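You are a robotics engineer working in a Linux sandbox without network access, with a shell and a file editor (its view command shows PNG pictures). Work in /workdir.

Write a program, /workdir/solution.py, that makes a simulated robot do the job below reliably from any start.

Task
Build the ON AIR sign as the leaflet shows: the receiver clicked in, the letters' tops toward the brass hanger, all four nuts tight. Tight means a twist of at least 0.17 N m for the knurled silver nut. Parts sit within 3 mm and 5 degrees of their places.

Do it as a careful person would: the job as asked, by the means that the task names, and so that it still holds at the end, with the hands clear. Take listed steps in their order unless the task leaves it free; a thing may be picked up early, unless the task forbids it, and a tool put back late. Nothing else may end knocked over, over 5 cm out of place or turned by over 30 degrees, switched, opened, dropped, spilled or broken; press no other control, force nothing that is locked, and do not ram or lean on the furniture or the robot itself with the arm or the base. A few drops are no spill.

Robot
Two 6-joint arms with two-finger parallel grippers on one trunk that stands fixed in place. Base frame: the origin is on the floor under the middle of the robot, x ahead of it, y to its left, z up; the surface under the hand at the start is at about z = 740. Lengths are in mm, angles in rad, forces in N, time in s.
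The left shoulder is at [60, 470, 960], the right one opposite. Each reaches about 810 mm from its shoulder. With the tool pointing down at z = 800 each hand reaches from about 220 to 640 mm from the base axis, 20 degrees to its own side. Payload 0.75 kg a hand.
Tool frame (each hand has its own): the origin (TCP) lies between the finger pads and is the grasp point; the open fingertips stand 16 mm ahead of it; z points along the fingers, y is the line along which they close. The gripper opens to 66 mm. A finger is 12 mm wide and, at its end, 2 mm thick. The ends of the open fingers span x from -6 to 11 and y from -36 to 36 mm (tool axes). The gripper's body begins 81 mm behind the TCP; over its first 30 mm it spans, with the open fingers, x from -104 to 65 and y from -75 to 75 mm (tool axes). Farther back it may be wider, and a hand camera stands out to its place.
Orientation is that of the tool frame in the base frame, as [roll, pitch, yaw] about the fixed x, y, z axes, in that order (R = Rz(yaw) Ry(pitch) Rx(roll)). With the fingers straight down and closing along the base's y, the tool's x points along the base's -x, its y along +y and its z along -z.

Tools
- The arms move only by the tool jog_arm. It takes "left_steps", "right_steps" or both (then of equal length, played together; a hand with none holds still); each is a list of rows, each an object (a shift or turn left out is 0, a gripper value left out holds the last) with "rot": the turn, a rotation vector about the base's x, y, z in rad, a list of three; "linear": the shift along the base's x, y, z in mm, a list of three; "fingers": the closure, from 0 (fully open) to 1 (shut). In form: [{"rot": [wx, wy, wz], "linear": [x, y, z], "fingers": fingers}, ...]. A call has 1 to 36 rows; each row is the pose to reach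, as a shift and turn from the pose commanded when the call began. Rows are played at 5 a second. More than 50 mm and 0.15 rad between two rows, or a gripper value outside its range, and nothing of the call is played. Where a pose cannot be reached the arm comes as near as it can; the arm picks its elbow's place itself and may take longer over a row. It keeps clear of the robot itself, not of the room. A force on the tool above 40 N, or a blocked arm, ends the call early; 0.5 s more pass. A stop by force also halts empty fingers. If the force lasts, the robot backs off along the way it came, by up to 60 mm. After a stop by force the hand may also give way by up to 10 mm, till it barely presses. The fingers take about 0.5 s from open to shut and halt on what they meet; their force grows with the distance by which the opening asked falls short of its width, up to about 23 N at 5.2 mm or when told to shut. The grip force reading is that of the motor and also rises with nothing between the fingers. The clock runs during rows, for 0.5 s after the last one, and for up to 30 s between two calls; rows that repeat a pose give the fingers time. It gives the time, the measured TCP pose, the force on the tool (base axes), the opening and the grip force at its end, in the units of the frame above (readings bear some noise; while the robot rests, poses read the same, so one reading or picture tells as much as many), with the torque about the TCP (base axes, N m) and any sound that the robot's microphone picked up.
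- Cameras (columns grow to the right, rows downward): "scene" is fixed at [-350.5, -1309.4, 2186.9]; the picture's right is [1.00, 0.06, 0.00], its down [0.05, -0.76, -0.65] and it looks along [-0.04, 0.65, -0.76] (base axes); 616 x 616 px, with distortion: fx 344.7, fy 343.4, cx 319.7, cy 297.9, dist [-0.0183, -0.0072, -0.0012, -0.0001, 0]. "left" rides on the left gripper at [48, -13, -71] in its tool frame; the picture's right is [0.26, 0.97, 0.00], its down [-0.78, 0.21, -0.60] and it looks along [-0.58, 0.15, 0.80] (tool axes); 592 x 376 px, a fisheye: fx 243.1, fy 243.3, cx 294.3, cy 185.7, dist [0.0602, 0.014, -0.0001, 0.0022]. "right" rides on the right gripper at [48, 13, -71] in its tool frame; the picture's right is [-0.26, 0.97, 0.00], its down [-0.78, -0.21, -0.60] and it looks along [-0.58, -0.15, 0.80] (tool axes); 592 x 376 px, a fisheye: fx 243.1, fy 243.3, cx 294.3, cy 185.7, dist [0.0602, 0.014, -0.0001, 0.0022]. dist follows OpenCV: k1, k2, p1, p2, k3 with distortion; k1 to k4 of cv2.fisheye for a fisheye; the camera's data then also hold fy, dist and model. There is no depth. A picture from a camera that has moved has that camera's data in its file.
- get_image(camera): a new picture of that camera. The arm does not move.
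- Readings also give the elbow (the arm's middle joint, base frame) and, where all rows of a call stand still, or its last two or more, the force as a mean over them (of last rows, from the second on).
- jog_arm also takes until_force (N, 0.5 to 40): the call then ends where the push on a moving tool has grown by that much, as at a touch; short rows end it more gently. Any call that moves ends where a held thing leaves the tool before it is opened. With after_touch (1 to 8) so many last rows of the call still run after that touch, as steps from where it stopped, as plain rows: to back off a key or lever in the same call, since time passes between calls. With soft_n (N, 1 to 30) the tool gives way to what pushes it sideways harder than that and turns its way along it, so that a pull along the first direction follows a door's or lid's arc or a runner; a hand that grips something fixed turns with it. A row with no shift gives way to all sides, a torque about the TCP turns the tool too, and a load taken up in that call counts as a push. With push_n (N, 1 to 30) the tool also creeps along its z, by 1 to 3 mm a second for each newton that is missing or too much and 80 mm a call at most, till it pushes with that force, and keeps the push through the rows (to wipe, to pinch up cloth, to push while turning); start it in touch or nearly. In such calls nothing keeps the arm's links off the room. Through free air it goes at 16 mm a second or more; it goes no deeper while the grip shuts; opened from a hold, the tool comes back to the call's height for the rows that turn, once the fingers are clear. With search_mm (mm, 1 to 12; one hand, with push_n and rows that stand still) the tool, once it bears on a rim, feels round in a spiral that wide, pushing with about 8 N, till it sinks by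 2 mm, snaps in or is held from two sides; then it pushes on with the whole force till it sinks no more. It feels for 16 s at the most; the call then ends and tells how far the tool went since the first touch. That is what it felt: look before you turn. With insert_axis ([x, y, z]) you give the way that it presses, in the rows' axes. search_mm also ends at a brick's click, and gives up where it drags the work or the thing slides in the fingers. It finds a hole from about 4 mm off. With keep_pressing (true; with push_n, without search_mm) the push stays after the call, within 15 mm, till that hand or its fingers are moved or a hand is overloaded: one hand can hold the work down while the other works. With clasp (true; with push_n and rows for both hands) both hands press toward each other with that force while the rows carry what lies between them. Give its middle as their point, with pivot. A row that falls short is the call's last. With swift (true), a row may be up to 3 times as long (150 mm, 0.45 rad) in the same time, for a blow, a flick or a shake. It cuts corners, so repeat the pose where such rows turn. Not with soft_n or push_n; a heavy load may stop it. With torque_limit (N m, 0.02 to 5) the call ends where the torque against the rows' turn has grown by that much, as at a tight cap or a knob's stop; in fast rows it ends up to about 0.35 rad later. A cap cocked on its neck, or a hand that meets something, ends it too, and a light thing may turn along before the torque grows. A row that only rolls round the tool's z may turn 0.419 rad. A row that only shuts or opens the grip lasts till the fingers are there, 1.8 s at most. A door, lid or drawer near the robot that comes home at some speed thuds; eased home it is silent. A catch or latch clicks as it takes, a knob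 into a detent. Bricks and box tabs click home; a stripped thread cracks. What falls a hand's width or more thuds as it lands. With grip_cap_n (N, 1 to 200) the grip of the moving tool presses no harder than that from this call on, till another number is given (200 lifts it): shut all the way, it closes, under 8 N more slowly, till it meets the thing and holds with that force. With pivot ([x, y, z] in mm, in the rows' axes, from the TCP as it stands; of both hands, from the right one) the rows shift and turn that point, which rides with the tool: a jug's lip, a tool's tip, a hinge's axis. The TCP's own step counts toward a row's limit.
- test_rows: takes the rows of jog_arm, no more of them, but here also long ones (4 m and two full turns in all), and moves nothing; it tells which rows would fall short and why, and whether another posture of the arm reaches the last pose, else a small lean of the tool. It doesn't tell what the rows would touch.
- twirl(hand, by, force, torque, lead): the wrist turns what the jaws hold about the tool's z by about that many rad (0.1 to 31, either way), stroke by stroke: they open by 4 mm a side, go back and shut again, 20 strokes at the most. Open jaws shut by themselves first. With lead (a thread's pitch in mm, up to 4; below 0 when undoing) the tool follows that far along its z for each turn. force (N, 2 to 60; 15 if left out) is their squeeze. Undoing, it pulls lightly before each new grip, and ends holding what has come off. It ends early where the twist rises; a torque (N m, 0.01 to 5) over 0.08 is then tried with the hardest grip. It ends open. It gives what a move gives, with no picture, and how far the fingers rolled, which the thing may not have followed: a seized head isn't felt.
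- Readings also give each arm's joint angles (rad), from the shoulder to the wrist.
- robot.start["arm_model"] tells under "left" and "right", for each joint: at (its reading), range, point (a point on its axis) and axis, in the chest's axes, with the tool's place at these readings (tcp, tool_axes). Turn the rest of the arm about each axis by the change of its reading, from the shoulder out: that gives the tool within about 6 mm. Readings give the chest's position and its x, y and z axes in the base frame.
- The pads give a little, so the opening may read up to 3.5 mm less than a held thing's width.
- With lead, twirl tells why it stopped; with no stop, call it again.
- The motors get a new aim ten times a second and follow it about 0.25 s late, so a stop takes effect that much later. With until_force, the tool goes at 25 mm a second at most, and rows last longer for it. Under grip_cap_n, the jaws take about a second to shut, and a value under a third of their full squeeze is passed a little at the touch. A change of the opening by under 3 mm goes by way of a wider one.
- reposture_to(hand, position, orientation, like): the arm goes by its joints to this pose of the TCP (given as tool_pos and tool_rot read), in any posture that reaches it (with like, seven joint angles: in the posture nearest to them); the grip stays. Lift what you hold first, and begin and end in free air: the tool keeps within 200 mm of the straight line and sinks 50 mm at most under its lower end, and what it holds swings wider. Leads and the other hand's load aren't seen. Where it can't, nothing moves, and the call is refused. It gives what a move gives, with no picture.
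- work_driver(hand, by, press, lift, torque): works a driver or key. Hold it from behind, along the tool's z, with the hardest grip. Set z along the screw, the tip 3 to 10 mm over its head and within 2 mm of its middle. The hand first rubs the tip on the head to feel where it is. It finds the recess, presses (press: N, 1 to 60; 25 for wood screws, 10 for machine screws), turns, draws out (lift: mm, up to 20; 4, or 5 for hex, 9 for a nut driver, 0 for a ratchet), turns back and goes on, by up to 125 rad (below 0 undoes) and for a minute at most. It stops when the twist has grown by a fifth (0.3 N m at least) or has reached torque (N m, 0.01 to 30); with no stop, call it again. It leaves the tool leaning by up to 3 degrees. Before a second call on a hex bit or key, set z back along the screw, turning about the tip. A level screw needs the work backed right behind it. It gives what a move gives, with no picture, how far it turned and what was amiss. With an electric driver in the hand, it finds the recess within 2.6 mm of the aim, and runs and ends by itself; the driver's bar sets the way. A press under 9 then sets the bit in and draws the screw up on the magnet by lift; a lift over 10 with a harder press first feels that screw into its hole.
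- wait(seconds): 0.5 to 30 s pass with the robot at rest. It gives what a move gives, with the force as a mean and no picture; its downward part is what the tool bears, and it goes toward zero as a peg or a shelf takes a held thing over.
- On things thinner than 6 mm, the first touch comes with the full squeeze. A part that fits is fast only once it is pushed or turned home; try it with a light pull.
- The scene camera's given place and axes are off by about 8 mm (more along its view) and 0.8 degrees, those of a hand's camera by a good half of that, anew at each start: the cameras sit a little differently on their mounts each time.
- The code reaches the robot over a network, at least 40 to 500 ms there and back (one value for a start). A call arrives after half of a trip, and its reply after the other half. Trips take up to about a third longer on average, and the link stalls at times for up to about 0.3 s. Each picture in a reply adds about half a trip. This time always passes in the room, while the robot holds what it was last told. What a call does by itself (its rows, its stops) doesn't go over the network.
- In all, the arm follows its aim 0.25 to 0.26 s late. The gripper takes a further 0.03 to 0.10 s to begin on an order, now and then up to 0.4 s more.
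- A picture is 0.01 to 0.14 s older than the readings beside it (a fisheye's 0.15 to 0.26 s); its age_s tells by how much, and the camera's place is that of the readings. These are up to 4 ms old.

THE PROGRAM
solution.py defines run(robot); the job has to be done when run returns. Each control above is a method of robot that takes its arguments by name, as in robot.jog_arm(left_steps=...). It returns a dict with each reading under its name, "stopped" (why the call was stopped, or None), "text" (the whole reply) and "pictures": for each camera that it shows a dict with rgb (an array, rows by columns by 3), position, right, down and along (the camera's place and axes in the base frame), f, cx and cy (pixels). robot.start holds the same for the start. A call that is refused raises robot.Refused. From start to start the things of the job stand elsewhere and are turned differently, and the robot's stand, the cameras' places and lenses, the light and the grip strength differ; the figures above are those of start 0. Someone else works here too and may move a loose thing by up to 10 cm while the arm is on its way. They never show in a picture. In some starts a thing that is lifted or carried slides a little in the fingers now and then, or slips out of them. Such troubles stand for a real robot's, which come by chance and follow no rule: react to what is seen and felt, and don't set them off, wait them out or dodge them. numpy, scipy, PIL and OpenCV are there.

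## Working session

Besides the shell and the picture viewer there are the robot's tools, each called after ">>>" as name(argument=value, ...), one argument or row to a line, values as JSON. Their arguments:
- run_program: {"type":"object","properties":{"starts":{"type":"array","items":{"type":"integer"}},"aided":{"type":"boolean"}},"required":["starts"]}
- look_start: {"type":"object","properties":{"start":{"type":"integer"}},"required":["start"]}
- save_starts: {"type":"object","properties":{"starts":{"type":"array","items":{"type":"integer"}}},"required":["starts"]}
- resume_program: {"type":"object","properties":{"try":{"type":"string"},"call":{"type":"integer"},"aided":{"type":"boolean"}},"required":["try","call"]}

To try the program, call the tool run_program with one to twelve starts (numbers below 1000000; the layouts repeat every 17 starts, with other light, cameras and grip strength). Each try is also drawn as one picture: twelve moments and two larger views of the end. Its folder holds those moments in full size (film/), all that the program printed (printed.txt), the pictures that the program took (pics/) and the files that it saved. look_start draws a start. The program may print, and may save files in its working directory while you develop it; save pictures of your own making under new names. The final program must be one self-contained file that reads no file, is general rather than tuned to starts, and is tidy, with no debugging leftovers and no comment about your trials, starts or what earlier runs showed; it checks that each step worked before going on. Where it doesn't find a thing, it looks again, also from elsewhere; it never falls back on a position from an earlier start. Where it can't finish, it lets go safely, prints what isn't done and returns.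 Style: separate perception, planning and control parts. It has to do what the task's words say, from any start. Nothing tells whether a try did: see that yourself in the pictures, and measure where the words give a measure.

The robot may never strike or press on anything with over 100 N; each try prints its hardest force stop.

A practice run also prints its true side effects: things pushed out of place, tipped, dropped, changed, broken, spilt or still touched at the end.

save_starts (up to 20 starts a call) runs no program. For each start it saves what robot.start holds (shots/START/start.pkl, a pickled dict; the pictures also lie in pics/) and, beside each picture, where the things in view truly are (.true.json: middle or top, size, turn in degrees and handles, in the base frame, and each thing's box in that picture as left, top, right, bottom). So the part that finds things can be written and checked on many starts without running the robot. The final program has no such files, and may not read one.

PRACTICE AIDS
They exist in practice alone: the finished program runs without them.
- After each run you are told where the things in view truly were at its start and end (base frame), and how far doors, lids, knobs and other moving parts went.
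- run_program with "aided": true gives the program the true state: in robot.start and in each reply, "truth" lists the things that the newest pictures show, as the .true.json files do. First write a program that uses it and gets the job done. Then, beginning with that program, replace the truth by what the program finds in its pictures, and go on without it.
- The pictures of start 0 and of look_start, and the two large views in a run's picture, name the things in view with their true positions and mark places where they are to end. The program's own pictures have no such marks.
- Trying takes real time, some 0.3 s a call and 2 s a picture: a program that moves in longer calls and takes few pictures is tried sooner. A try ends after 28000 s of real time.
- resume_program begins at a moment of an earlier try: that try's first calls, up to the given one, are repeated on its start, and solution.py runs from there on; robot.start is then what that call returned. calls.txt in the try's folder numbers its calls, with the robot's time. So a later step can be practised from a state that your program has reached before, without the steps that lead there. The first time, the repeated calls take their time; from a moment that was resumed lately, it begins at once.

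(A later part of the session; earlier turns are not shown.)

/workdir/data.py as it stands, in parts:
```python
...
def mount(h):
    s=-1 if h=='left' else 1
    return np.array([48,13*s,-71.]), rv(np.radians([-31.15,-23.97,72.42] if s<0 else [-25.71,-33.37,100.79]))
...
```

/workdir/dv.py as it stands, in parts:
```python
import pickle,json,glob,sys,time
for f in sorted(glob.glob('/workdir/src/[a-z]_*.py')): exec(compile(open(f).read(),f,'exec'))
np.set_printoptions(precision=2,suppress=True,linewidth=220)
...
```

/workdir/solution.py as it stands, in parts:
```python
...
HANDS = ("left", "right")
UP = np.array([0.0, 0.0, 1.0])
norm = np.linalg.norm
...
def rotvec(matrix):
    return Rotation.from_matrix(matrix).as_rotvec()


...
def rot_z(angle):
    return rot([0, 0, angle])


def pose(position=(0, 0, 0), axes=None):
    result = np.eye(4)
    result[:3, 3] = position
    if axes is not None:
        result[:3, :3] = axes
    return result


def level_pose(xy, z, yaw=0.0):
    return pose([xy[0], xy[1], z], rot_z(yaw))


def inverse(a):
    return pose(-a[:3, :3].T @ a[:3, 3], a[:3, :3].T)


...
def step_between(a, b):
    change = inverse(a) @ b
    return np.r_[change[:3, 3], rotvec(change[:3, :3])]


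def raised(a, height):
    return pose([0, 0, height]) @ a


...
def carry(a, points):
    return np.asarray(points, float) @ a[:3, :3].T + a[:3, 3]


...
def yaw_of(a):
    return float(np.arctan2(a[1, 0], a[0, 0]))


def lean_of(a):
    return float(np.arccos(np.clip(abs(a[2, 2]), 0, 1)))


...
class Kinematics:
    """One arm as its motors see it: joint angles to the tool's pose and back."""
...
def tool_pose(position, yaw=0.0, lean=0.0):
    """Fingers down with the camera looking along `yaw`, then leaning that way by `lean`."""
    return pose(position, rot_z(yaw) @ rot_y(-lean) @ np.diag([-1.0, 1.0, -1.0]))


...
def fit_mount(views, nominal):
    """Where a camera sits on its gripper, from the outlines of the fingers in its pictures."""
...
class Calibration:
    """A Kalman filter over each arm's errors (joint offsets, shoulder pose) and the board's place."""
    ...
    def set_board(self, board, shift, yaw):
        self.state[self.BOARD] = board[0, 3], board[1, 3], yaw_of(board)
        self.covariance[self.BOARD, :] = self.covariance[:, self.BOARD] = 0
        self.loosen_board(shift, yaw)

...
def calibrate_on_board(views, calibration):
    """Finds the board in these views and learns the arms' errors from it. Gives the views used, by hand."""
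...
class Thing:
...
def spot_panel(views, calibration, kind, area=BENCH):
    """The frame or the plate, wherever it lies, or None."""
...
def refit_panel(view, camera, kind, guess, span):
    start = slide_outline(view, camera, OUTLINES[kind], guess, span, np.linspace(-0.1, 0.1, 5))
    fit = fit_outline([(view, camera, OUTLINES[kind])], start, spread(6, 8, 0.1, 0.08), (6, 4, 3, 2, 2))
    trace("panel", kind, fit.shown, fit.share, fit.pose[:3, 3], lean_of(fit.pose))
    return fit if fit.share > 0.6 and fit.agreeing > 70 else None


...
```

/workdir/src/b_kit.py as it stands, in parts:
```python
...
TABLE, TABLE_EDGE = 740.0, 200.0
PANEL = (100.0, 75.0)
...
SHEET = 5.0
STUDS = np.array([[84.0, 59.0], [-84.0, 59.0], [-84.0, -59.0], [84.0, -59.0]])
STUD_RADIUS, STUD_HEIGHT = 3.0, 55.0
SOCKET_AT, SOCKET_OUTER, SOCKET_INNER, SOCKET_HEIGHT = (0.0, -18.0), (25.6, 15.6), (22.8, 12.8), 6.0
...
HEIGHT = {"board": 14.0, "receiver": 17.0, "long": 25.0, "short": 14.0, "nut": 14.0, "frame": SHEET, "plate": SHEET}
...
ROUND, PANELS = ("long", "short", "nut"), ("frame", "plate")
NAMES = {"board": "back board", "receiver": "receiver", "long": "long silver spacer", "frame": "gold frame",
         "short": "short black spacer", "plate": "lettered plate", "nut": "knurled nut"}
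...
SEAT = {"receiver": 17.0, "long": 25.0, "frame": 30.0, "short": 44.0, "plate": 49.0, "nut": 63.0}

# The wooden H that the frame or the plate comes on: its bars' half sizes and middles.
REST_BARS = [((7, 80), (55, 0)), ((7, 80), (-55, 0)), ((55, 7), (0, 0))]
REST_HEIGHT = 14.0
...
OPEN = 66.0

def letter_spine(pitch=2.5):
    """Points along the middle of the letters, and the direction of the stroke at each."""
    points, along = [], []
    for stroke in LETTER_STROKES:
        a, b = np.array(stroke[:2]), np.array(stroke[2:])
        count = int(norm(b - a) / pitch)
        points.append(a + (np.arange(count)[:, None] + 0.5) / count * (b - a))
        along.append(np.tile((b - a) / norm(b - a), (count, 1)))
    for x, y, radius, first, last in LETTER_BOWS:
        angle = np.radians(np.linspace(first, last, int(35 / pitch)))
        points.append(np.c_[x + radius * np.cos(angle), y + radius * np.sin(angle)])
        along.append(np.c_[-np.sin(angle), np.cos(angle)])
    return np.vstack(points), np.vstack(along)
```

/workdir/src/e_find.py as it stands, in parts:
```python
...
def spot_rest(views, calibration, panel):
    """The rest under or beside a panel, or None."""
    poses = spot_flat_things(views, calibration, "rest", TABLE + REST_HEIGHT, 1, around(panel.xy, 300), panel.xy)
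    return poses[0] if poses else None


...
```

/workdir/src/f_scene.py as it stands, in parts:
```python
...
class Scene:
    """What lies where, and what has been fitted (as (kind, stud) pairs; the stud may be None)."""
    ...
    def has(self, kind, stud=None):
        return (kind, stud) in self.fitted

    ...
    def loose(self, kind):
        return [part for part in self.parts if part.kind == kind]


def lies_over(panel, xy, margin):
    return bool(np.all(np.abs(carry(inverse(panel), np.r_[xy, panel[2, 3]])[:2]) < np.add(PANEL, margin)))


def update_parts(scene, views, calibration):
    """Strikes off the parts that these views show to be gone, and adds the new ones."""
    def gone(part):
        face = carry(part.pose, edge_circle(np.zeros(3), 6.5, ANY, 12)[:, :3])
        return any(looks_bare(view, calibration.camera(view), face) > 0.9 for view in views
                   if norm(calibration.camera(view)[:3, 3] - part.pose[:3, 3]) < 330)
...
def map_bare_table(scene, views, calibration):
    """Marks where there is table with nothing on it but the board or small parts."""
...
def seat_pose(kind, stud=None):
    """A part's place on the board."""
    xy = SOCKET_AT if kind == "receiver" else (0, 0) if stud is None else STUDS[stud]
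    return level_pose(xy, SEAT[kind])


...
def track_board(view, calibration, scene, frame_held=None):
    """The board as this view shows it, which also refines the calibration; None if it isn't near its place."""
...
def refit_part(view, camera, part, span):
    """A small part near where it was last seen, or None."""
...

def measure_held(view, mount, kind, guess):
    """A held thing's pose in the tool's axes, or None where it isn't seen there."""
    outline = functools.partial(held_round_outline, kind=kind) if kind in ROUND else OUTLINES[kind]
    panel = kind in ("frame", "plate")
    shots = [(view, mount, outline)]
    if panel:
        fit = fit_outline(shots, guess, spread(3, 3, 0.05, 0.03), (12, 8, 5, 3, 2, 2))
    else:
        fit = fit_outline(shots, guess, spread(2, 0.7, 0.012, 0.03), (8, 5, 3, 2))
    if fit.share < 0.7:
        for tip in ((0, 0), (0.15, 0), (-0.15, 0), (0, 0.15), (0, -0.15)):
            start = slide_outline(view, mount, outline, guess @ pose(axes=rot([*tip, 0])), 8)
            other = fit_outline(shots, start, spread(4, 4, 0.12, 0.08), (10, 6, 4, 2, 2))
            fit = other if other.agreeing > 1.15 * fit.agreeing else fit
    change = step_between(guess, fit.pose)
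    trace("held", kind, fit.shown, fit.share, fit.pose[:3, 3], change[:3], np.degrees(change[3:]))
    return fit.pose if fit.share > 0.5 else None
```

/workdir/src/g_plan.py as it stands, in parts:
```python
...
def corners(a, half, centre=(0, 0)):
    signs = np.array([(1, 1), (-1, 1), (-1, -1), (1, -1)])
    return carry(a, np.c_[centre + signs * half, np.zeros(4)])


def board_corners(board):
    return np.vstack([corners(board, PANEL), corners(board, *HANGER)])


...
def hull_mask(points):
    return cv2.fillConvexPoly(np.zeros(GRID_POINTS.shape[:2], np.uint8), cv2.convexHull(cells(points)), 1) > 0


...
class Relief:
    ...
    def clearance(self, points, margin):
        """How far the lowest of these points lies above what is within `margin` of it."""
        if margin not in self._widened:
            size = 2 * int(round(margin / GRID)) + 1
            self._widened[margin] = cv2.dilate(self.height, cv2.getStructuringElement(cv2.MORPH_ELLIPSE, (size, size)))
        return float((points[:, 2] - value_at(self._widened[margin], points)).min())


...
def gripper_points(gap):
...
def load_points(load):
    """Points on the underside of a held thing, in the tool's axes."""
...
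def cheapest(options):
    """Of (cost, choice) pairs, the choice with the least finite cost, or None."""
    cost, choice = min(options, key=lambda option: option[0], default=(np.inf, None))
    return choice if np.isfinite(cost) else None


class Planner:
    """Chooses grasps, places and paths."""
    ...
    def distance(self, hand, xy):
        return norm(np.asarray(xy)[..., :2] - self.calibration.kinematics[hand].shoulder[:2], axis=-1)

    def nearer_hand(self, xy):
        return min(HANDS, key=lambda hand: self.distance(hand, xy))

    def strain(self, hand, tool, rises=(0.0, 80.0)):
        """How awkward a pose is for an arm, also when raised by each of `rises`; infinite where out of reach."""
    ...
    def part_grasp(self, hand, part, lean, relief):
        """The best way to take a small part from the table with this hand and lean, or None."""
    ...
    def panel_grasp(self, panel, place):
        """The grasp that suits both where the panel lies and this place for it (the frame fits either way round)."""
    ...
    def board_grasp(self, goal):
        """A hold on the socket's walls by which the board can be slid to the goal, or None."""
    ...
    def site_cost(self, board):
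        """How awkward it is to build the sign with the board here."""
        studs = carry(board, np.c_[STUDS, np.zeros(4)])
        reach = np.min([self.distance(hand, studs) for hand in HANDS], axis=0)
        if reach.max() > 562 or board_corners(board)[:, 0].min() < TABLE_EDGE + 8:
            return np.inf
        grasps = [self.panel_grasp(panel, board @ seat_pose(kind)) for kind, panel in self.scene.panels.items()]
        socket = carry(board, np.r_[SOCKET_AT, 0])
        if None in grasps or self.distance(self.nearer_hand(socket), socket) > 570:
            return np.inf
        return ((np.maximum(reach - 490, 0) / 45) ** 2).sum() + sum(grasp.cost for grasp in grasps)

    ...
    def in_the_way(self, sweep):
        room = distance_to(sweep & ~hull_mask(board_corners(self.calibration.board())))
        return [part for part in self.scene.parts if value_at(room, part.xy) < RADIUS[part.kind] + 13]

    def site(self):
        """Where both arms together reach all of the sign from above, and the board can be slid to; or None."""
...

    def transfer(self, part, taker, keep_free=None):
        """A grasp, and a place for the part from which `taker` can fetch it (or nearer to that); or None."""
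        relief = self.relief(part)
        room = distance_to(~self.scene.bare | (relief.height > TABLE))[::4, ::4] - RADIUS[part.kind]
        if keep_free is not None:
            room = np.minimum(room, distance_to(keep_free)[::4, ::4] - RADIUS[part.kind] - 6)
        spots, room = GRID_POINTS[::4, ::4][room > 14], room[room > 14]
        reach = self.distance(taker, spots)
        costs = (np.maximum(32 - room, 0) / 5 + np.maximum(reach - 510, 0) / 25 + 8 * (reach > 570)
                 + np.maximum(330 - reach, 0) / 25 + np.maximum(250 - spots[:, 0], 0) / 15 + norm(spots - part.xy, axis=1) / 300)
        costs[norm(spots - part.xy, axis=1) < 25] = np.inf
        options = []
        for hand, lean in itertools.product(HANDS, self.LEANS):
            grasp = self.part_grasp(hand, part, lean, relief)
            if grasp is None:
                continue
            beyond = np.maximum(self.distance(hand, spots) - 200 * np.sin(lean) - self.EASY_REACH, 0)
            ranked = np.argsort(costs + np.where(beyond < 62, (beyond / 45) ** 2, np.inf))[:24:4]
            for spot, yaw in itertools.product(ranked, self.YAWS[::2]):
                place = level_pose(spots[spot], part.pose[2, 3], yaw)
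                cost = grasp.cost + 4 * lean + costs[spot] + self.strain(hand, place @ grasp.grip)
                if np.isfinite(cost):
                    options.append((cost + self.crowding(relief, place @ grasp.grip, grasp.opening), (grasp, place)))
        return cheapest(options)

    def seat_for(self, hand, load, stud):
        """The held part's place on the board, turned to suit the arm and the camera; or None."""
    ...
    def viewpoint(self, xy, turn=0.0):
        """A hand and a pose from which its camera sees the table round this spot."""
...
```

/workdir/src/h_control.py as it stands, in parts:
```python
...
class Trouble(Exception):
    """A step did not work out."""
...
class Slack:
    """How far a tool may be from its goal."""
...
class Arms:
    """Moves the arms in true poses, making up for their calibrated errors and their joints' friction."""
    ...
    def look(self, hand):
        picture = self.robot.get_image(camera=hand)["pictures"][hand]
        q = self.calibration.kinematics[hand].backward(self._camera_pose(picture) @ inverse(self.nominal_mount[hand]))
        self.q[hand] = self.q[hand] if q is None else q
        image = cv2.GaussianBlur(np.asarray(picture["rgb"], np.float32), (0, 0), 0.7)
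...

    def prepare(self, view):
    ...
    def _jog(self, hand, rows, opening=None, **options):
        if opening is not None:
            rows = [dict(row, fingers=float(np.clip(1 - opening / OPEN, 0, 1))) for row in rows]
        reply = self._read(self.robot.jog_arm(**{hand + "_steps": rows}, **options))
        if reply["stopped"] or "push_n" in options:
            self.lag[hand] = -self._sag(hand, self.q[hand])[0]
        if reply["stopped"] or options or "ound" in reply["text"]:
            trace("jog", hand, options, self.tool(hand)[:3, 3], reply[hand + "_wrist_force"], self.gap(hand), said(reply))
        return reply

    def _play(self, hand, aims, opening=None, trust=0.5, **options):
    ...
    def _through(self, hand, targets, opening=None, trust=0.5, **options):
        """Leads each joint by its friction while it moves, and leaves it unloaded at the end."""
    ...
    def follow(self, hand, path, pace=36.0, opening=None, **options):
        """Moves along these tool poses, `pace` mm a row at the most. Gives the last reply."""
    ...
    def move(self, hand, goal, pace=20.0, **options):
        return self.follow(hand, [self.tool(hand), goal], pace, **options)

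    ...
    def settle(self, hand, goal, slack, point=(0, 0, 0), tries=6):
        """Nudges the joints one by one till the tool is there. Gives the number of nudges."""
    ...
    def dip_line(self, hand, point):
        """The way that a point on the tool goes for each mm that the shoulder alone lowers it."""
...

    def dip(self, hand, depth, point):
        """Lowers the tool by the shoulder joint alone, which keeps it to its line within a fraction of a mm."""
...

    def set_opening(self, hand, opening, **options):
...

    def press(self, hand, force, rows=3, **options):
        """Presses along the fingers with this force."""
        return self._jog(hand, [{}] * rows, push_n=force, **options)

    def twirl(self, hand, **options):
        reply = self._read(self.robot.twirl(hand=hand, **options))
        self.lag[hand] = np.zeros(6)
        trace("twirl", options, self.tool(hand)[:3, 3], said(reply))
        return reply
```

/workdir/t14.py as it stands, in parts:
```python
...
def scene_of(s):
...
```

```bash
cd /workdir && python - <<'E'
p='src/g_plan.py'; s=open(p).read()
s=s.replace('''        if reach.max() > 562 or board_corners(board)[:, 0].min() < TABLE_EDGE + 8:
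            return np.inf''','''        brink = board_corners(board)[:, 0].min() - TABLE_EDGE
        if reach.max() > 562 or brink < 10:
            return np.inf''')
s=s.replace('''/ 45) ** 2).sum() + sum(grasp.cost for grasp in grasps)''','''/ 45) ** 2).sum() + sum(grasp.cost for grasp in grasps) + max(0, 35 - brink) / 20''')
s=s.replace('''    def transfer(self, part''','''    def hands_for(self, kind, stud):
        """The hands that reach a part's place from above."""
        xy = carry(self.calibration.board(), seat_pose(kind, stud)[:3, 3])
        return [hand for hand in HANDS if self.distance(hand, xy) < 555] or [self.nearer_hand(xy)]

    def next_part(self, kind, studs):
        """The easiest (part, grasp, stud) that one upright hand can see through, or None."""
        options = []
        for part in self.scene.loose(kind):
            relief = self.relief(part)
            grasps = {hand: self.part_grasp(hand, part, 0.0, relief) for hand in HANDS}
            for stud in studs:
                xy = carry(self.calibration.board(), seat_pose(kind, stud)[:3, 3])
                options += [(grasps[hand].cost + self.distance(hand, xy) / 100, (part, grasps[hand], stud))
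                            for hand in self.hands_for(kind, stud) if grasps[hand]]
        return cheapest(options)

    def taker(self, part):
        """The hand on whose side parts of this kind are scarcer."""
        others = [self.nearer_hand(other.xy) for other in self.scene.loose(part.kind) if other is not part]
        return min(HANDS, key=lambda hand: (others.count(hand), self.distance(hand, part.xy)))

    def plate_aside(self):
        """A place for the plate on its rest, as far from where it lies as still bears it safely; or None."""
        plate, rest = self.scene.panels["plate"], self.scene.rests.get("plate")
        if rest is None:
            return None
        relief, options = self.relief(plate), []
        for x, y, turn in itertools.product((-25, 0, 25), (-35, 0, 35), np.arange(4) * np.pi / 2):
            place = rest @ level_pose((x, y), SHEET, turn)
            grasp = self.panel_grasp(plate, place)
            if grasp and relief.clearance(load_points(Thing("plate", place)), 6) > -1.5:
                covered = hull_mask(corners(place, np.add(PANEL, 15))) & hull_mask(corners(plate.pose, np.add(PANEL, 15)))
                options.append((grasp.cost + covered.sum() * GRID**2 / 1500, (grasp, place)))
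        return cheapest(options)

    def transfer(self, part''')
open(p,'w').write(s)

p='src/h_control.py'; s=open(p).read()
s=s.replace('''        if reply["stopped"] or options or "ound" in reply["text"]:
            trace("jog", hand, options, self.tool(hand)[:3, 3], reply[hand + "_wrist_force"], self.gap(hand), said(reply))
        return reply
''','''        trace_jog(self, hand, options, reply)
        if reply["stopped"] and not options:
            raise Trouble(f"the {hand} arm stopped: {reply['stopped']}")
        return reply
''')
s=s.replace('''    def press(self, hand, force, rows=3, **options):
        """Presses along the fingers with this force."""
        return self._jog(hand, [{}] * rows, push_n=force, **options)
''','''    def press(self, hand, force, rows=3, **options):
        """Presses along the fingers with this force."""
        return self._jog(hand, [{}] * rows, push_n=force, **options)

    def feel_in(self, hand, width):
        """Presses down and feels round for the hole."""
        return self.press(hand, 9, search_mm=width, insert_axis=[0, 0, -1])

    def roll_room(self, hand):
        """How far the wrist can still turn clockwise, and anticlockwise, as seen from behind the tool."""
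        roll = self.calibration.kinematics[hand].sign * self.q[hand][5]
        return Kinematics.HIGH[5] - roll, roll - Kinematics.LOW[5]

    def roll(self, hand, angle, pace=0.13, **options):
        """Turns the wrist's last joint alone, clockwise as seen from behind the tool."""
        change = self.calibration.kinematics[hand].sign * angle * np.eye(6)[5]
        shares = np.linspace(0, 1, int(abs(angle) / pace) + 2)[1:]
        return self._through(hand, [self.q[hand] + share * change for share in shares], **options)
''')
a=s.index('    def twirl('); s=s[:a].rstrip()+'\n\n\n'
open(p,'w').write(s)
E
cat > src/i_job.py <<'E'
# =====================================================================================
# The job
# =====================================================================================

class Builder:
    """Looks, plans and moves, one checked step after another."""

    # The left hand's views of the table as (x, y, z, yaw, lean, opening); the right hand's are their mirror image.
    SURVEY = [(280, 400, 930, 0, -0.15, 66), (290, 230, 930, 0, -0.1, 66), (290, 60, 930, 0, -0.1, 66),
              (400, 40, 920, -0.9, 0, 66), (380, 100, 900, -0.2, 0.1, 33), (470, 70, 920, -0.5, 0.3, 66),
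              (540, 230, 930, -0.2, 0.3, 66), (480, 230, 930, -1.4, 0.1, 66), (530, 400, 930, 0, 0.1, 66),
              (410, 400, 930, 0, 0, 66)]
    SIDE = {"left": 1, "right": -1}

    def __init__(self, robot):
        self.calibration, self.scene = Calibration(), Scene()
        self.arms = Arms(robot, self.calibration)
        self.planner = Planner(self.calibration, self.scene)
        self.load = {hand: None for hand in HANDS}

    # ----- getting about and looking

    def travel(self, hand, goal, opening=None):
        other = HANDS[hand == "left"]
        if self.SIDE[other] * self.arms.tool(other)[1, 3] < 330 and self.SIDE[hand] * goal[1, 3] < 330:
            self.park(other)
        load = self.load[hand]
        points = gripper_points(round(max(self.arms.gap(hand), opening or 0)))
        points = points if load is None else np.vstack([points, load_points(load)])
        path = self.planner.path(hand, self.arms.tool(hand), goal, points, self.planner.relief())
        if path is None:
            raise Trouble("a pose was out of reach")
        self.arms.follow(hand, path, 22.0 if load and load.kind in PANELS else 36.0, opening)

    def park(self, hand):
        self.travel(hand, tool_pose([280, 400 * self.SIDE[hand], 930], 0, -0.15), OPEN)

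    def look_at(self, xy, turn=0.0):
        hand, tool = self.planner.viewpoint(xy, turn)
        self.travel(hand, tool, OPEN)
        return self.arms.look(hand)

    def look_over_table(self, shift=0.0):
        views = []
        for hand, side in self.SIDE.items():
            for x, y, z, yaw, lean, opening in self.SURVEY:
                self.travel(hand, tool_pose([x - shift, side * (y + shift), z], side * yaw, lean), opening)
                views.append(self.arms.look(hand))
        return views

    def survey(self):
        for hand in HANDS:
            self.park(hand)
        views = self.look_over_table()
        for hand in HANDS:
            self.calibration.mount[hand] = fit_mount([v for v in views if v.hand == hand], self.arms.nominal_mount[hand])[0]
        views = [self.arms.prepare(view) for view in views]
        if not all(calibrate_on_board(views, self.calibration).values()):
            raise Trouble("the back board wasn't found")
        for kind in PANELS:
            panel = spot_panel(views, self.calibration, kind)
            if panel is None:
                raise Trouble(f"the {NAMES[kind]} wasn't found")
            self.scene.panels[kind] = panel
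            rest = spot_rest(views, self.calibration, panel)
            if rest is not None:
                self.scene.rests[kind] = rest
        trace("rests", *[r[:3, 3] for r in self.scene.rests.values()])
        update_parts(self.scene, views, self.calibration)
        map_bare_table(self.scene, views, self.calibration)

    def look_again(self, xy):
        update_parts(self.scene, [self.look_at(xy, turn) for turn in (-0.8, 0.8)], self.calibration)

    # ----- taking and putting down

    def refit(self, hand, thing, span):
        view = self.arms.look(hand)
        camera = self.calibration.camera(view)
        if thing.kind in PANELS:
            fit = refit_panel(view, camera, thing.kind, thing.pose, span)
            found = fit and fit.pose
        else:
            found = refit_part(view, camera, thing, span)
        if found is not None:
            thing.pose = found
        return found is not None

    def close_on(self, grasp, name):
        self.arms.set_opening(grasp.hand, 0)
        gap = self.arms.gap(grasp.hand)
        trace("grip", name, gap, grasp.width)
        if not grasp.width - 4.5 < gap < grasp.width + 1.5:
            self.arms.set_opening(grasp.hand, max(gap + 8, grasp.opening))
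            raise Trouble(f"the fingers missed the {name}")

    def take(self, thing, grasp):
        hand, arms = grasp.hand, self.arms
        trace("TAKE", thing.kind, hand, thing.xy, "lean", lean_of(grasp.grip), "cost", float(grasp.cost))
        self.travel(hand, raised(thing.pose @ grasp.grip, 70), OPEN)
        seen = self.refit(hand, thing, 12)
        arms.move(hand, raised(thing.pose @ grasp.grip, max(HEIGHT[thing.kind], 14) + 10), opening=grasp.opening)
        if not self.refit(hand, thing, 6):
            arms.move(hand, raised(arms.tool(hand), 40))
            self.look_again(thing.xy)
            raise Trouble(f"the {NAMES[thing.kind]} was no longer in its place")
        arms.move(hand, thing.pose @ grasp.grip, 8)
        arms.settle(hand, thing.pose @ grasp.grip, Slack(1.2, 1.2, 0.02, 0.03), tries=3)
        self.refit(hand, thing, 3)
        self.close_on(grasp, NAMES[thing.kind])
        self.load[hand] = Thing(thing.kind, gripped(thing, arms.tool(hand), grasp.grip))
        self.scene.remove(thing)
        arms.move(hand, raised(arms.tool(hand), 40), 10)
        self.check_load(hand, arms.look(hand))

    def check_load(self, hand, view):
        load = self.load[hand]
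        held = measure_held(view, self.calibration.mount[hand], load.kind, load.pose)
        if held is not None:
            load.pose = held

    def let_go(self, hand, opening, rise):
        self.arms.set_opening(hand, opening)
        self.load[hand] = None
        self.arms.move(hand, raised(self.arms.tool(hand), rise), 12)

    def put_down(self, grasp, place):
        hand, load = grasp.hand, self.load[grasp.hand]
        self.travel(hand, raised(place, 25) @ inverse(load.pose))
        self.check_load(hand, self.arms.look(hand))
        self.arms.move(hand, raised(place, 3) @ inverse(load.pose), 8)
        point = carry(load.pose, -HEIGHT[load.kind] * UP)
        self.arms.dip(hand, (self.arms.tool(hand) @ load.pose)[2, 3] - place[2, 3] + 3, point)
        now = self.arms.tool(hand) @ load.pose
        trace("put", now[:3, 3] - place[:3, 3], np.degrees(lean_of(now)))
        thing = Thing(load.kind, level_pose(now[:2, 3], place[2, 3], yaw_of(now)))
        self.let_go(hand, grasp.opening, 40)
        self.scene.add(thing)
        if not self.refit(hand, thing, 6):
            self.look_again(thing.xy)

    def transfer(self, part, taker, keep_free=None):
        plan = self.planner.transfer(part, taker, keep_free)
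        if plan is not None:
            self.take(part, plan[0])
            self.put_down(*plan)
        return plan is not None

    # ----- the board

    def sight(self, hand):
        """The board as the hand's camera sees it now; the hand's load is measured in the same picture."""
        view, load = self.arms.look(hand), self.load[hand]
        if load:
            self.check_load(hand, view)
        board = track_board(view, self.calibration, self.scene, load.pose if load and load.kind == "frame" else None)
        return self.calibration.board() if board is None else board

    def slide_board(self, goal):
        grasp, arms = self.planner.board_grasp(goal), self.arms
        if grasp is None:
            raise Trouble("the back board can't be taken hold of")
        hand = grasp.hand
        trace("SLIDE", hand, goal[:3, 3], lean_of(grasp.grip), grasp.width)
        self.travel(hand, raised(self.calibration.board() @ grasp.grip, 80), OPEN)
        arms.move(hand, raised(self.sight(hand) @ grasp.grip, 16), opening=grasp.opening)
        hold = self.sight(hand) @ grasp.grip
        arms.move(hand, hold, 8)
        arms.settle(hand, raised(hold, -0.5), Slack(1.5, 1.0, 0.02, 0.03), tries=3)
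        board = self.sight(hand)
        self.close_on(grasp, "socket")
        held = inverse(arms.tool(hand)) @ board
        try:
            arms.move(hand, goal @ inverse(held), 7)
        finally:
            self.calibration.set_board(arms.tool(hand) @ held, 6, 0.1)
        self.let_go(hand, grasp.opening, 80)
        arms.set_opening(hand, OPEN)
        self.sight(hand)

    def bring_board(self):
        """Slides the board to where both arms reach it, after moving aside what lies in its way."""
        goal = self.planner.site()
        if goal is None:
            raise Trouble("no place was found for the back board")
        sweep = self.planner.sweep(goal)
        for _ in range(10):
            parts = self.planner.in_the_way(sweep)
            if not parts:
                return self.slide_board(goal)
            if not any(self.transfer(part, self.planner.taker(part), sweep) for part in parts):
                break
        raise Trouble("the way for the back board can't be cleared")

    # ----- fitting

    def depths(self, hand, seat):
        """How deep the load is over its studs or in its socket, at each mouth, and how far it is to the side."""
        load = self.load[hand]
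        off = carry(inverse(self.sight(hand)) @ self.arms.tool(hand) @ load.pose, mouths(load.kind)) - carry(seat, mouths(load.kind))
        trace("depths", ENTRY[load.kind] - off[:, 2], "aside", (off @ (seat @ inverse(load.pose))[:3, :3])[:, :2].ravel(), "F", self.arms.reading[hand + "_wrist_force"])
        return ENTRY[load.kind] - off[:, 2], norm(off[:, :2], axis=1).max()

    def aim(self, hand, seat):
        """Brings the load to 3 mm above its studs or socket, on the line that a dip will follow. Gives its height."""
        load, arms = self.load[hand], self.arms
        mouth = raised(seat, ENTRY[load.kind])
        slack = Slack(0.5, 1.5, 0.012, 0.03 if load.kind in ROUND else 0.01 if load.kind == "receiver" else 0.004)
        for _ in range(4):
            board = self.sight(hand)
            point = carry(load.pose, -HEIGHT[load.kind] * UP)
            goal = pose(-3 * arms.dip_line(hand, point)) @ board @ mouth @ inverse(load.pose)
            if arms.settle(hand, goal, slack, point, tries=3) == 0:
                break
        height = (arms.tool(hand) @ load.pose)[2, 3] - (board @ mouth)[2, 3]
        trace_aim(self, hand, board @ mouth, height, point, _)
        return height

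    def introduce(self, hand, seat):
        load, arms = self.load[hand], self.arms
        mouth = raised(seat, ENTRY[load.kind])
        self.travel(hand, self.calibration.board() @ raised(mouth, 20) @ inverse(load.pose))
        for attempt in range(5):
            arms.move(hand, self.sight(hand) @ raised(mouth, 5) @ inverse(load.pose), 10)
            arms.dip(hand, self.aim(hand, seat) + 7, carry(load.pose, -HEIGHT[load.kind] * UP))
            depths, aside = self.depths(hand, seat)
            if load.kind == "nut":
                if aside < 1.5:
                    return
            else:
                if depths.min() < 2.5:
                    arms.feel_in(hand, 3 + attempt // 2)
                    depths, aside = self.depths(hand, seat)
                if depths.min() > 2.5 and aside < 3:
                    return
            arms.move(hand, raised(arms.tool(hand), depths.max() + 10), 6)
        raise Trouble(f"the {NAMES[load.kind]} would not go into its place")

    def fit(self, hand, stud):
        load, arms = self.load[hand], self.arms
        seat = self.planner.seat_for(hand, load, stud)
        if seat is None:
            raise Trouble(f"the place of the {NAMES[load.kind]} is out of reach")
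        trace("FIT", load.kind, stud, hand, self.planner.distance(hand, carry(self.calibration.board(), seat[:3, 3])))
        self.introduce(hand, seat)
        if load.kind == "receiver":
            arms.press(hand, 9, 8)
            self.depths(hand, seat)
        elif load.kind == "nut":
            self.screw(hand, seat)
        else:
            arms.move(hand, self.calibration.board() @ raised(seat, -1.5) @ inverse(load.pose), 6)
            self.depths(hand, seat)
        self.let_go(hand, arms.gap(hand) + (7 if load.kind == "nut" else 12), 850 - arms.tool(hand)[2, 3])
        self.scene.fitted.add((load.kind, stud))
        arms.set_opening(hand, OPEN)
        self.sight(hand)

    def screw(self, hand, seat):
        arms = self.arms
        for stroke in range(9):
            start = arms.q[hand][5]
            reply = arms.roll(hand, arms.roll_room(hand)[0], torque_limit=0.3)
            trace("stroke", stroke, float(arms.q[hand][5] - start), arms.tool(hand)[:3, 3], reply[hand + "_moment"], arms.gap(hand))
            track_board(arms.look(hand), self.calibration, self.scene)
            if reply["stopped"]:
                return
            arms.set_opening(hand, 31)
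            arms.roll(hand, -min(arms.roll_room(hand)[1], 4.2))
            arms.set_opening(hand, 0)

    def fit_parts(self, kind):
        for _ in range(16):
            studs = [stud for stud in ([None] if kind == "receiver" else range(4)) if not self.scene.has(kind, stud)]
            if not studs:
                return
            trace("STEP", kind)
            choice = self.planner.next_part(kind, studs)
            if choice is not None:
                self.take(*choice[:2])
                self.fit(choice[1].hand, choice[2])
            elif not any(self.transfer(part, self.planner.hands_for(kind, studs[0])[0]) for part in self.scene.loose(kind)):
                self.uncover(kind)
        raise Trouble(f"no {NAMES[kind]} could be fetched")

    def uncover(self, kind):
        plate = self.scene.panels.get("plate")
        plan = plate and self.planner.plate_aside()
        if plan:
            before = plate.xy
            self.take(plate, plan[0])
            self.put_down(*plan)
            self.look_again(before)
        else:
            update_parts(self.scene, self.look_over_table(), self.calibration)

    def fit_panel(self, kind):
        if self.scene.has(kind):
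            return
        trace("STEP", kind)
        panel = self.scene.panels[kind]
        grasp = self.planner.panel_grasp(panel, self.calibration.board() @ seat_pose(kind))
        if grasp is None:
            raise Trouble(f"the {NAMES[kind]} is out of reach")
        self.take(panel, grasp)
        self.fit(grasp.hand, None)

    def build(self):
        if self.scene.bare is None:
            self.survey()
        trace("STEP", "board")
        if not self.scene.fitted and not np.isfinite(self.planner.site_cost(self.calibration.board())):
            self.bring_board()
        for kind in ("receiver", "long", "frame", "short", "plate", "nut"):
            self.fit_panel(kind) if kind in PANELS else self.fit_parts(kind)
        for hand in HANDS:
            self.park(hand)


def run(robot):
    try:
        Builder(robot).build()
    except Trouble as trouble:
        print("Not done:", trouble)
E
python - <<'E'
p='/workdir/src/f_scene.py'; s=open(p).read()
s=s.replace('''        return [part for part in self.parts if part.kind == kind]
''','''        return [part for part in self.parts if part.kind == kind]

    def add(self, thing):
        if thing.kind in PANELS:
            self.panels[thing.kind] = thing
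        else:
            self.parts.append(thing)

    def remove(self, thing):
        self.parts = [part for part in self.parts if part is not thing]
        self.panels.pop(thing.kind, None)
''')
s=s.replace('''def measure_held(''','''def gripped(thing, tool, grip):
    """A thing's pose in the tool's axes, once the closing fingers have centred it and squared it up."""
    held, planned = inverse(tool) @ thing.pose, inverse(grip)
    if thing.kind not in ROUND:
        held = pose(axes=rot_z(-rotvec(held[:3, :3] @ planned[:3, :3].T)[2])) @ held
    held[1, 3] = planned[1, 3]
    return held


def measure_held(''')
s=s.replace('panel = kind in ("frame", "plate")\n    shots = [(view, mount, outline)]\n    if panel:','shots = [(view, mount, outline)]\n    if kind in PANELS:')
open(p,'w').write(s)
p='/workdir/src/b_kit.py'; s=open(p).read()
s=s.replace('''
# The wooden H''','''# How far each part goes down from meeting the studs' tips, or the socket's rim, to its place.
ENTRY = {kind: (SOCKET_HEIGHT if kind == "receiver" else STUD_HEIGHT) - SEAT[kind] + HEIGHT[kind] for kind in SEAT}

# The wooden H''')
s=s.replace('''def letter_spine(''','''def mouths(kind):
    """The points on a part's underside at which it meets the studs or the socket."""
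    places = STUDS if kind in PANELS else np.zeros((1, 2))
    return np.c_[places, np.full(len(places), -HEIGHT[kind])]


def letter_spine(''')
open(p,'w').write(s)
E
cat > src/dev.py <<'E'


class Recorder:
    def __init__(self, robot):
        self.robot, self.start, self.Refused, self.log = robot, robot.start, robot.Refused, []

    def __getattr__(self, name):
        def call(**k):
            try:
                r = getattr(self.robot, name)(**k)
            except self.Refused as e:
                self.log.append((name, k, {'refused': str(e)})); raise
            self.log.append((name, k, r)); return r
        return call


_run, _init = run, Builder.__init__
TRACE, SNAPS, RESUME = [], {}, None


def snapshot(b):
    import copy
    t = lambda x: x and (x.kind, x.pose, x.weight)
    s = b.scene
    return copy.deepcopy(dict(cal={k: v for k, v in vars(b.calibration).items() if k != 'kinematics'}, arms={k: v for k, v in vars(b.arms).items() if k in ('q', 'lag', 'nominal_mount')},
        parts=[t(p) for p in s.parts], panels={k: t(p) for k, p in s.panels.items()}, load={k: t(p) for k, p in b.load.items()},
        scene={k: v for k, v in vars(s).items() if k not in ('parts', 'panels')}))


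def restore(b, d):
    t = lambda x: x and Thing(*x)
    vars(b.calibration).update(d['cal']); vars(b.arms).update(d['arms']); vars(b.scene).update(d['scene'])
    b.scene.parts = [t(p) for p in d['parts']]; b.scene.panels = {k: t(p) for k, p in d['panels'].items()}; b.load = {k: t(p) for k, p in d['load'].items()}


def _dev_init(self, robot):
    globals()['BUILDER'] = self
    if RESUME:
        import pickle, base64, zlib
        fake = dict(position=[0, 0, 0], right=[1, 0, 0], down=[0, 1, 0], along=[0, 0, 1])
        robot.start = dict(robot.start, pictures={h: fake for h in HANDS})
    _init(self, robot)
    if RESUME: restore(self, pickle.loads(zlib.decompress(base64.b64decode(RESUME))))


Builder.__init__ = _dev_init


def run(robot):
    import pickle, traceback
    rec = Recorder(robot)
    globals()['REC'] = rec
    try:
        _run(rec)
    except Exception:
        trace('CRASH', traceback.format_exc()); raise
    finally:
        pickle.dump((rec.start, rec.log), open('log.pkl', 'wb')); pickle.dump(SNAPS, open('snaps.pkl', 'wb'))
        if TRACE: open('trace.txt', 'w').write('\n'.join(TRACE) + '\n')


def trace(*a):
    np.set_printoptions(precision=2, suppress=True, linewidth=220)
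    TRACE.append('%d ' % len(REC.log) + ' '.join('%.2f' % x if isinstance(x, float) else str(x) for x in a))
    if a[0] in ('STEP', 'FIT', 'SNAP'): SNAPS[len(REC.log)] = snapshot(BUILDER)


def said(r):
    import re
    return ' | '.join(l for l in r['text'].split('\n') if not re.match('(left|right)[_ ]|chest|t: ', l))


def trace_jog(arms, hand, options, reply):
    if reply["stopped"] or options or "heard" in reply["text"]:
        trace("jog", hand, options, arms.tool(hand)[:3, 3], reply[hand + "_wrist_force"], arms.gap(hand), said(reply))


def trace_aim(b, hand, mouth, height, point, rounds):
    load, tool = b.load[hand], b.arms.tool(hand); M = mouths(load.kind)
    off = carry(tool @ load.pose, M) + height * b.arms.dip_line(hand, point) - carry(mouth, M)
    trace("aim", load.kind, rounds, "h %.1f" % height, (off @ tool[:3, :3] * [1, 1, -1]).ravel(), "yaw %.2f" % np.degrees(step_between(mouth, tool @ load.pose)[5]))
E
cat > build.sh <<'E'
#!/bin/bash
# ./build.sh [RUN CALL [extra.py]] -> dev build with recorder (optionally with a snapshot for resume_program)
cd /workdir; cat src/[a-z]_*.py src/dev.py > solution.py
if [ -n "$1" ]; then python - "$1" "$2" <<'P'
import pickle,sys,zlib,base64
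S=pickle.load(open(f'runs/{sys.argv[1]}/snaps.pkl','rb'))
open('solution.py','a').write('\nRESUME = %r\n'%base64.b64encode(zlib.compress(pickle.dumps(S[int(sys.argv[2])],protocol=4))).decode())
P
fi
[ -n "$3" ] && cat $3 >> solution.py
python -c "import ast;ast.parse(open('solution.py').read())"; python -m pyflakes solution.py 2>/dev/null | grep -v "REC\|BUILDER"; true
E
sed -i "s#^for f in sorted(glob.glob('/workdir/src/\[a-z\]_\*.py'))#for f in sorted(glob.glob('/workdir/src/[a-z]_*.py'))#" dv.py; ./build.sh; python -c "import pyflakes" ; python - <<'E'
from t14 import *
for s in (1,8,9,10,15,7):
    C,S,P=scene_of(s); g=P.site(); C.set_board(g,1,.01); r=P.plate_aside(); print(s,r and r[1][:3,3],S.panels['plate'].xy, P.next_part('long',[0,1,2,3])[2])
    for xy in ((230,0),(650,0),(300,400),(600,-400),(220,-450)):
        print([round(float(P.strain(*P.viewpoint(np.array(xy,float),t),(0,))),1) for t in (-.8,0,.8)],end='')
E
```

```text
1 [ 580. -275.  759.] [ 467. -407.] 1
[0.1, 0.0, 0.1][0.9, 0.0, 0.9][0.1, 0.0, 0.1][0.5, 0.2, 0.5][0.1, 0.0, 0.1]8 [ 580. -275.  759.] [ 447. -309.] 0
[0.1, 0.0, 0.1][0.9, 0.0, 0.9][0.1, 0.0, 0.1][0.5, 0.2, 0.5][0.1, 0.0, 0.1]9 [ 580. -275.  759.] [ 513. -366.] 0
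[0.1, 0.0, 0.1][0.9, 0.0, 0.9][0.1, 0.0, 0.1][0.5, 0.2, 0.5][0.1, 0.0, 0.1]10 [ 530. -175.  759.] [ 412. -294.] 2
[0.1, 0.0, 0.1][0.9, 0.0, 0.9][0.1, 0.0, 0.1][0.5, 0.2, 0.5][0.1, 0.0, 0.1]15 [ 545. -375.  759.] [ 321. -483.] 2
[0.1, 0.0, 0.1][0.9, 0.0, 0.9][0.1, 0.0, 0.1][0.5, 0.2, 0.5][0.1, 0.0, 0.1]7 [510. -75. 759.] [ 542. -149.] 3
[0.1, 0.0, 0.1][0.9, 0.0, 0.9][0.1, 0.0, 0.1][0.5, 0.2, 0.5][0.1, 0.0, 0.1]Traceback (most recent call last):
  File "<string>", line 1, in <module>
    import pyflakes
ModuleNotFoundError: No module named 'pyflakes'
```

>>> run_program(
  starts=[2,6,13,3],
  aided=true,
)

```text
start 2: the program ran to its end; ended at 1691 s after 788 calls; force stops 0; side effects: none; picture: runs/008_start2/film.png
truly, at the start (base frame, mm): studded back board middle [437.0, -80.0, 774.0], turned -90.0 degrees; gold frame middle [495.0, 190.0, 757.0], turned -90.0 degrees; lettered clear plate middle [552.0, -422.0, 761.0], turned -79.0 degrees; long silver spacer middle [371.0, 177.0, 752.0], turned 90.0 degrees; short black spacer middle [319.0, 44.0, 747.0], turned 80.0 degrees; long silver spacer middle [291.0, -361.0, 752.0], turned -55.0 degrees; short black spacer middle [263.0, -205.0, 747.0], turned 146.0 degrees; long silver spacer middle [358.0, 137.0, 752.0], turned -130.0 degrees; short black spacer middle [278.0, -63.0, 747.0], turned -19.0 degrees; short black spacer middle [275.0, -424.0, 747.0], turned 93.0 degrees; white receiver middle [354.0, -300.0, 748.0], turned 41.0 degrees; knurled silver nut middle [286.0, 208.0, 747.0], turned -170.0 degrees; knurled silver nut middle [488.0, -247.0, 747.0], turned 88.0 degrees; knurled silver nut middle [369.0, 84.0, 747.0], turned 22.0 degrees; knurled silver nut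 middle [308.0, -129.0, 747.0], turned -50.0 degrees; studio sign leaflet middle [713.0, 32.0, 873.0], turned -91.0 degrees
truly, at the end (base frame, mm): studded back board middle [327.0, -48.0, 774.0], turned -89.0 degrees; gold frame middle [314.0, -48.0, 781.0], turned -90.0 degrees; lettered clear plate middle [315.0, -48.0, 806.0], turned -90.0 degrees; short black spacer middle [373.0, 36.0, 791.0], turned 127.0 degrees; long silver spacer middle [257.0, -132.0, 766.0], turned 97.0 degrees; short black spacer middle [374.0, -132.0, 791.0], turned 87.0 degrees; short black spacer middle [256.0, 35.0, 791.0], turned -140.0 degrees; long silver spacer middle [374.0, -132.0, 766.0], turned 104.0 degrees; short black spacer middle [256.0, -133.0, 791.0], turned -104.0 degrees; white receiver middle [297.0, -48.0, 762.0], turned 91.0 degrees; knurled silver nut middle [255.0, 35.0, 810.0], turned -98.0 degrees; knurled silver nut middle [374.0, -131.0, 809.0], turned 136.0 degrees; knurled silver nut middle [373.0, 37.0, 809.0], turned 137.0 degrees; knurled silver nut middle [256.0, -133.0, 809.0], turned 86.0 degrees; shipping label middle [458.0, 555.0, 815.0], turned -90.0 degrees; label feeder middle [496.0, 555.0, 777.0], turned -90.0 degrees
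truly, parts that move: teal mailer right inner wall turns from 90 (shut) to 0 (open) degrees: 0 at the start, 0 to 0 on the way, 0 at the end; teal mailer right wall top turns from 90 (shut) to 0 (open) degrees: 0 at the start, 0 to 0 on the way, 0 at the end; teal mailer right outer wall turns from 90 (shut) to 0 (open) degrees: -0 at the start, -0 to -0 on the way, -0 at the end; teal mailer right front ear turns from 90 (shut) to 0 (open) degrees: -0 at the start, -0 to -0 on the way, -0 at the end

start 6: the program ran to its end; ended at 796 s after 440 calls; force stops 0; side effects: none; picture: runs/008_start6/film.png
truly, at the start (base frame, mm): studded back board middle [418.0, -42.0, 774.0], turned -83.0 degrees; gold frame middle [495.0, 240.0, 757.0], turned -90.0 degrees; lettered clear plate middle [432.0, -396.0, 759.0], turned 87.0 degrees; long silver spacer middle [555.0, -24.0, 752.0], turned 22.0 degrees; short black spacer middle [254.0, 118.0, 747.0], turned 169.0 degrees; long silver spacer middle [543.0, -169.0, 752.0], turned 105.0 degrees; short black spacer middle [487.0, -193.0, 747.0], turned 16.0 degrees; long silver spacer middle [292.0, -40.0, 752.0], turned -114.0 degrees; short black spacer middle [334.0, 217.0, 747.0], turned 94.0 degrees; long silver spacer middle [294.0, -451.0, 752.0], turned 52.0 degrees; short black spacer middle [341.0, -201.0, 747.0], turned -171.0 degrees; white receiver middle [274.0, 24.0, 748.0], turned -11.0 degrees; knurled silver nut middle [320.0, 372.0, 747.0], turned 48.0 degrees; knurled silver nut middle [250.0, -102.0, 747.0], turned 139.0 degrees; knurled silver nut middle [299.0, 275.0, 747.0], turned 126.0 degrees; knurled silver nut middle [248.0, -337.0, 747.0], turned -118.0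 degrees
truly, at the end (base frame, mm): studded back board middle [361.0, -7.0, 774.0], turned -84.0 degrees; gold frame middle [350.0, -9.0, 782.0], turned -84.0 degrees; lettered clear plate middle [366.0, -400.0, 756.0], turned 100.0 degrees; short black spacer middle [400.0, 80.0, 791.0], turned -126.0 degrees; long silver spacer middle [417.0, -87.0, 766.0], turned 79.0 degrees; short black spacer middle [417.0, -85.0, 791.0], turned -8.0 degrees; short black spacer middle [282.0, 69.0, 791.0], turned -34.0 degrees; white receiver middle [331.0, -10.0, 763.0], turned -84.0 degrees; knurled silver nut middle [320.0, 372.0, 747.0], turned 48.0 degrees; knurled silver nut middle [299.0, 275.0, 747.0], turned 126.0 degrees; knurled silver nut middle [248.0, -337.0, 747.0], turned -118.0 degrees; shipping label middle [458.0, 605.0, 815.0], turned -90.0 degrees; label feeder middle [496.0, 605.0, 777.0], turned -90.0 degrees; red neon reel middle [775.0, -400.0, 758.0], turned 171.0 degrees; teal mailer right inner wall middle [365.0, 756.0, 741.0], turned to 0.0 degrees (shut 90.0, open 0.0); teal mailer right wall top middle [365.0, 790.0, 741.0], turned to 0.0 degrees (shut 90.0, open 0.0)
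truly, parts that move: teal mailer right inner wall turns from 90 (shut) to 0 (open) degrees: 0 at the start, 0 to 0 on the way, 0 at the end; teal mailer right wall top turns from 90 (shut) to 0 (open) degrees: 0 at the start, 0 to 0 on the way, 0 at the end
Not done: the lettered plate was no longer in its place

start 13: the program ran to its end; ended at 1410 s after 736 calls; force stops 0; side effects: air cap2 is still touched; picture: runs/008_start13/film.png
truly, at the start (base frame, mm): studded back board middle [428.0, -35.0, 774.0], turned -89.0 degrees; gold frame middle [495.0, 240.0, 757.0], turned -90.0 degrees; lettered clear plate middle [540.0, -390.0, 759.0], turned 172.0 degrees; long silver spacer middle [546.0, 35.0, 752.0], turned -107.0 degrees; short black spacer middle [266.0, -101.0, 747.0], turned -162.0 degrees; long silver spacer middle [285.0, -223.0, 752.0], turned -104.0 degrees; short black spacer middle [457.0, -169.0, 747.0], turned 14.0 degrees; long silver spacer middle [237.0, 224.0, 752.0], turned -74.0 degrees; short black spacer middle [260.0, 335.0, 747.0], turned -79.0 degrees; long silver spacer middle [359.0, -236.0, 752.0], turned 51.0 degrees; white receiver middle [328.0, 156.0, 748.0], turned 33.0 degrees; knurled silver nut middle [358.0, 256.0, 747.0], turned 15.0 degrees; knurled silver nut middle [298.0, -282.0, 747.0], turned 137.0 degrees; knurled silver nut middle [352.0, 321.0, 747.0], turned 105.0 degrees; knurled silver nut middle [303.0, -4.0, 747.0], turned -89.0 degrees
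truly, at the end (base frame, mm): studded back board middle [337.0, -14.0, 774.0], turned -86.0 degrees; gold frame middle [326.0, -14.0, 781.0], turned -86.0 degrees; lettered clear plate middle [325.0, -16.0, 806.0], turned -86.0 degrees; long silver spacer middle [273.0, -102.0, 766.0], turned 35.0 degrees; short black spacer middle [272.0, -103.0, 791.0], turned 169.0 degrees; short black spacer middle [378.0, 72.0, 791.0], turned -22.0 degrees; long silver spacer middle [390.0, -96.0, 766.0], turned 25.0 degrees; short black spacer middle [390.0, -94.0, 791.0], turned -173.0 degrees; white receiver middle [307.0, -16.0, 763.0], turned -86.0 degrees; knurled silver nut middle [358.0, 256.0, 747.0], turned 15.0 degrees; knurled silver nut middle [298.0, -282.0, 747.0], turned 137.0 degrees; knurled silver nut middle [279.0, 69.0, 824.0], turned 4.0 degrees; knurled silver nut middle [272.0, -103.0, 809.0], turned 81.0 degrees; studio sign leaflet middle [724.0, -3.0, 873.0], turned -101.0 degrees
truly, parts that move: teal mailer right inner wall turns from 90 (shut) to 0 (open) degrees: 0 at the start, 0 to 0 on the way, 0 at the end; teal mailer right wall top turns from 90 (shut) to 0 (open) degrees: 0 at the start, 0 to 0 on the way, 0 at the end
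Not done: the knurled nut would not go into its place

start 3: the program ran to its end; ended at 678 s after 376 calls; force stops 0; side effects: none; picture: runs/008_start3/film.png
truly, at the start (base frame, mm): studded back board middle [457.0, 32.0, 774.0], turned 85.0 degrees; gold frame middle [495.0, 290.0, 757.0], turned -90.0 degrees; lettered clear plate middle [460.0, -316.0, 762.0], turned 33.0 degrees; long silver spacer middle [590.0, 113.0, 752.0], turned 57.0 degrees; short black spacer middle [437.0, 433.0, 747.0], turned -90.0 degrees; long silver spacer middle [600.0, -54.0, 752.0], turned 79.0 degrees; short black spacer middle [292.0, -209.0, 747.0], turned 111.0 degrees; long silver spacer middle [296.0, 287.0, 752.0], turned -16.0 degrees; short black spacer middle [325.0, 32.0, 747.0], turned 73.0 degrees; long silver spacer middle [499.0, -114.0, 752.0], turned 116.0 degrees; short black spacer middle [236.0, -122.0, 747.0], turned 19.0 degrees; white receiver middle [347.0, 211.0, 748.0], turned -40.0 degrees; knurled silver nut middle [271.0, 239.0, 747.0], turned 46.0 degrees; knurled silver nut middle [583.0, 25.0, 747.0], turned 175.0 degrees; knurled silver nut middle [302.0, 152.0, 747.0], turned 54.0 degrees; knurled silver nut middle [301.0, -295.0, 747.0], turned 124.0 degrees
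truly, at the end (base frame, mm): studded back board middle [331.0, 2.0, 774.0], turned 87.0 degrees; gold frame middle [343.0, 0.0, 782.0], turned -93.0 degrees; lettered clear plate middle [460.0, -316.0, 762.0], turned 33.0 degrees; long silver spacer middle [407.0, 81.0, 766.0], turned 69.0 degrees; short black spacer middle [437.0, 433.0, 747.0], turned -90.0 degrees; long silver spacer middle [396.0, -86.0, 766.0], turned 136.0 degrees; short black spacer middle [352.0, -188.0, 747.0], turned 121.0 degrees; short black spacer middle [290.0, 88.0, 791.0], turned -49.0 degrees; long silver spacer middle [279.0, -78.0, 766.0], turned -98.0 degrees; short black spacer middle [279.0, -80.0, 791.0], turned 136.0 degrees; white receiver middle [361.0, 0.0, 762.0], turned -93.0 degrees; knurled silver nut middle [271.0, 239.0, 747.0], turned 46.0 degrees; knurled silver nut middle [302.0, 152.0, 747.0], turned 54.0 degrees; knurled silver nut middle [301.0, -295.0, 747.0], turned 124.0 degrees; shipping label middle [458.0, 655.0, 815.0], turned -90.0 degrees; label feeder middle [496.0, 655.0, 777.0], turned -90.0 degrees
truly, parts that move: teal mailer right inner wall turns from 90 (shut) to 0 (open) degrees: 0 at the start, 0 to 0 on the way, 0 at the end
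Not done: the short black spacer was no longer in its place
```

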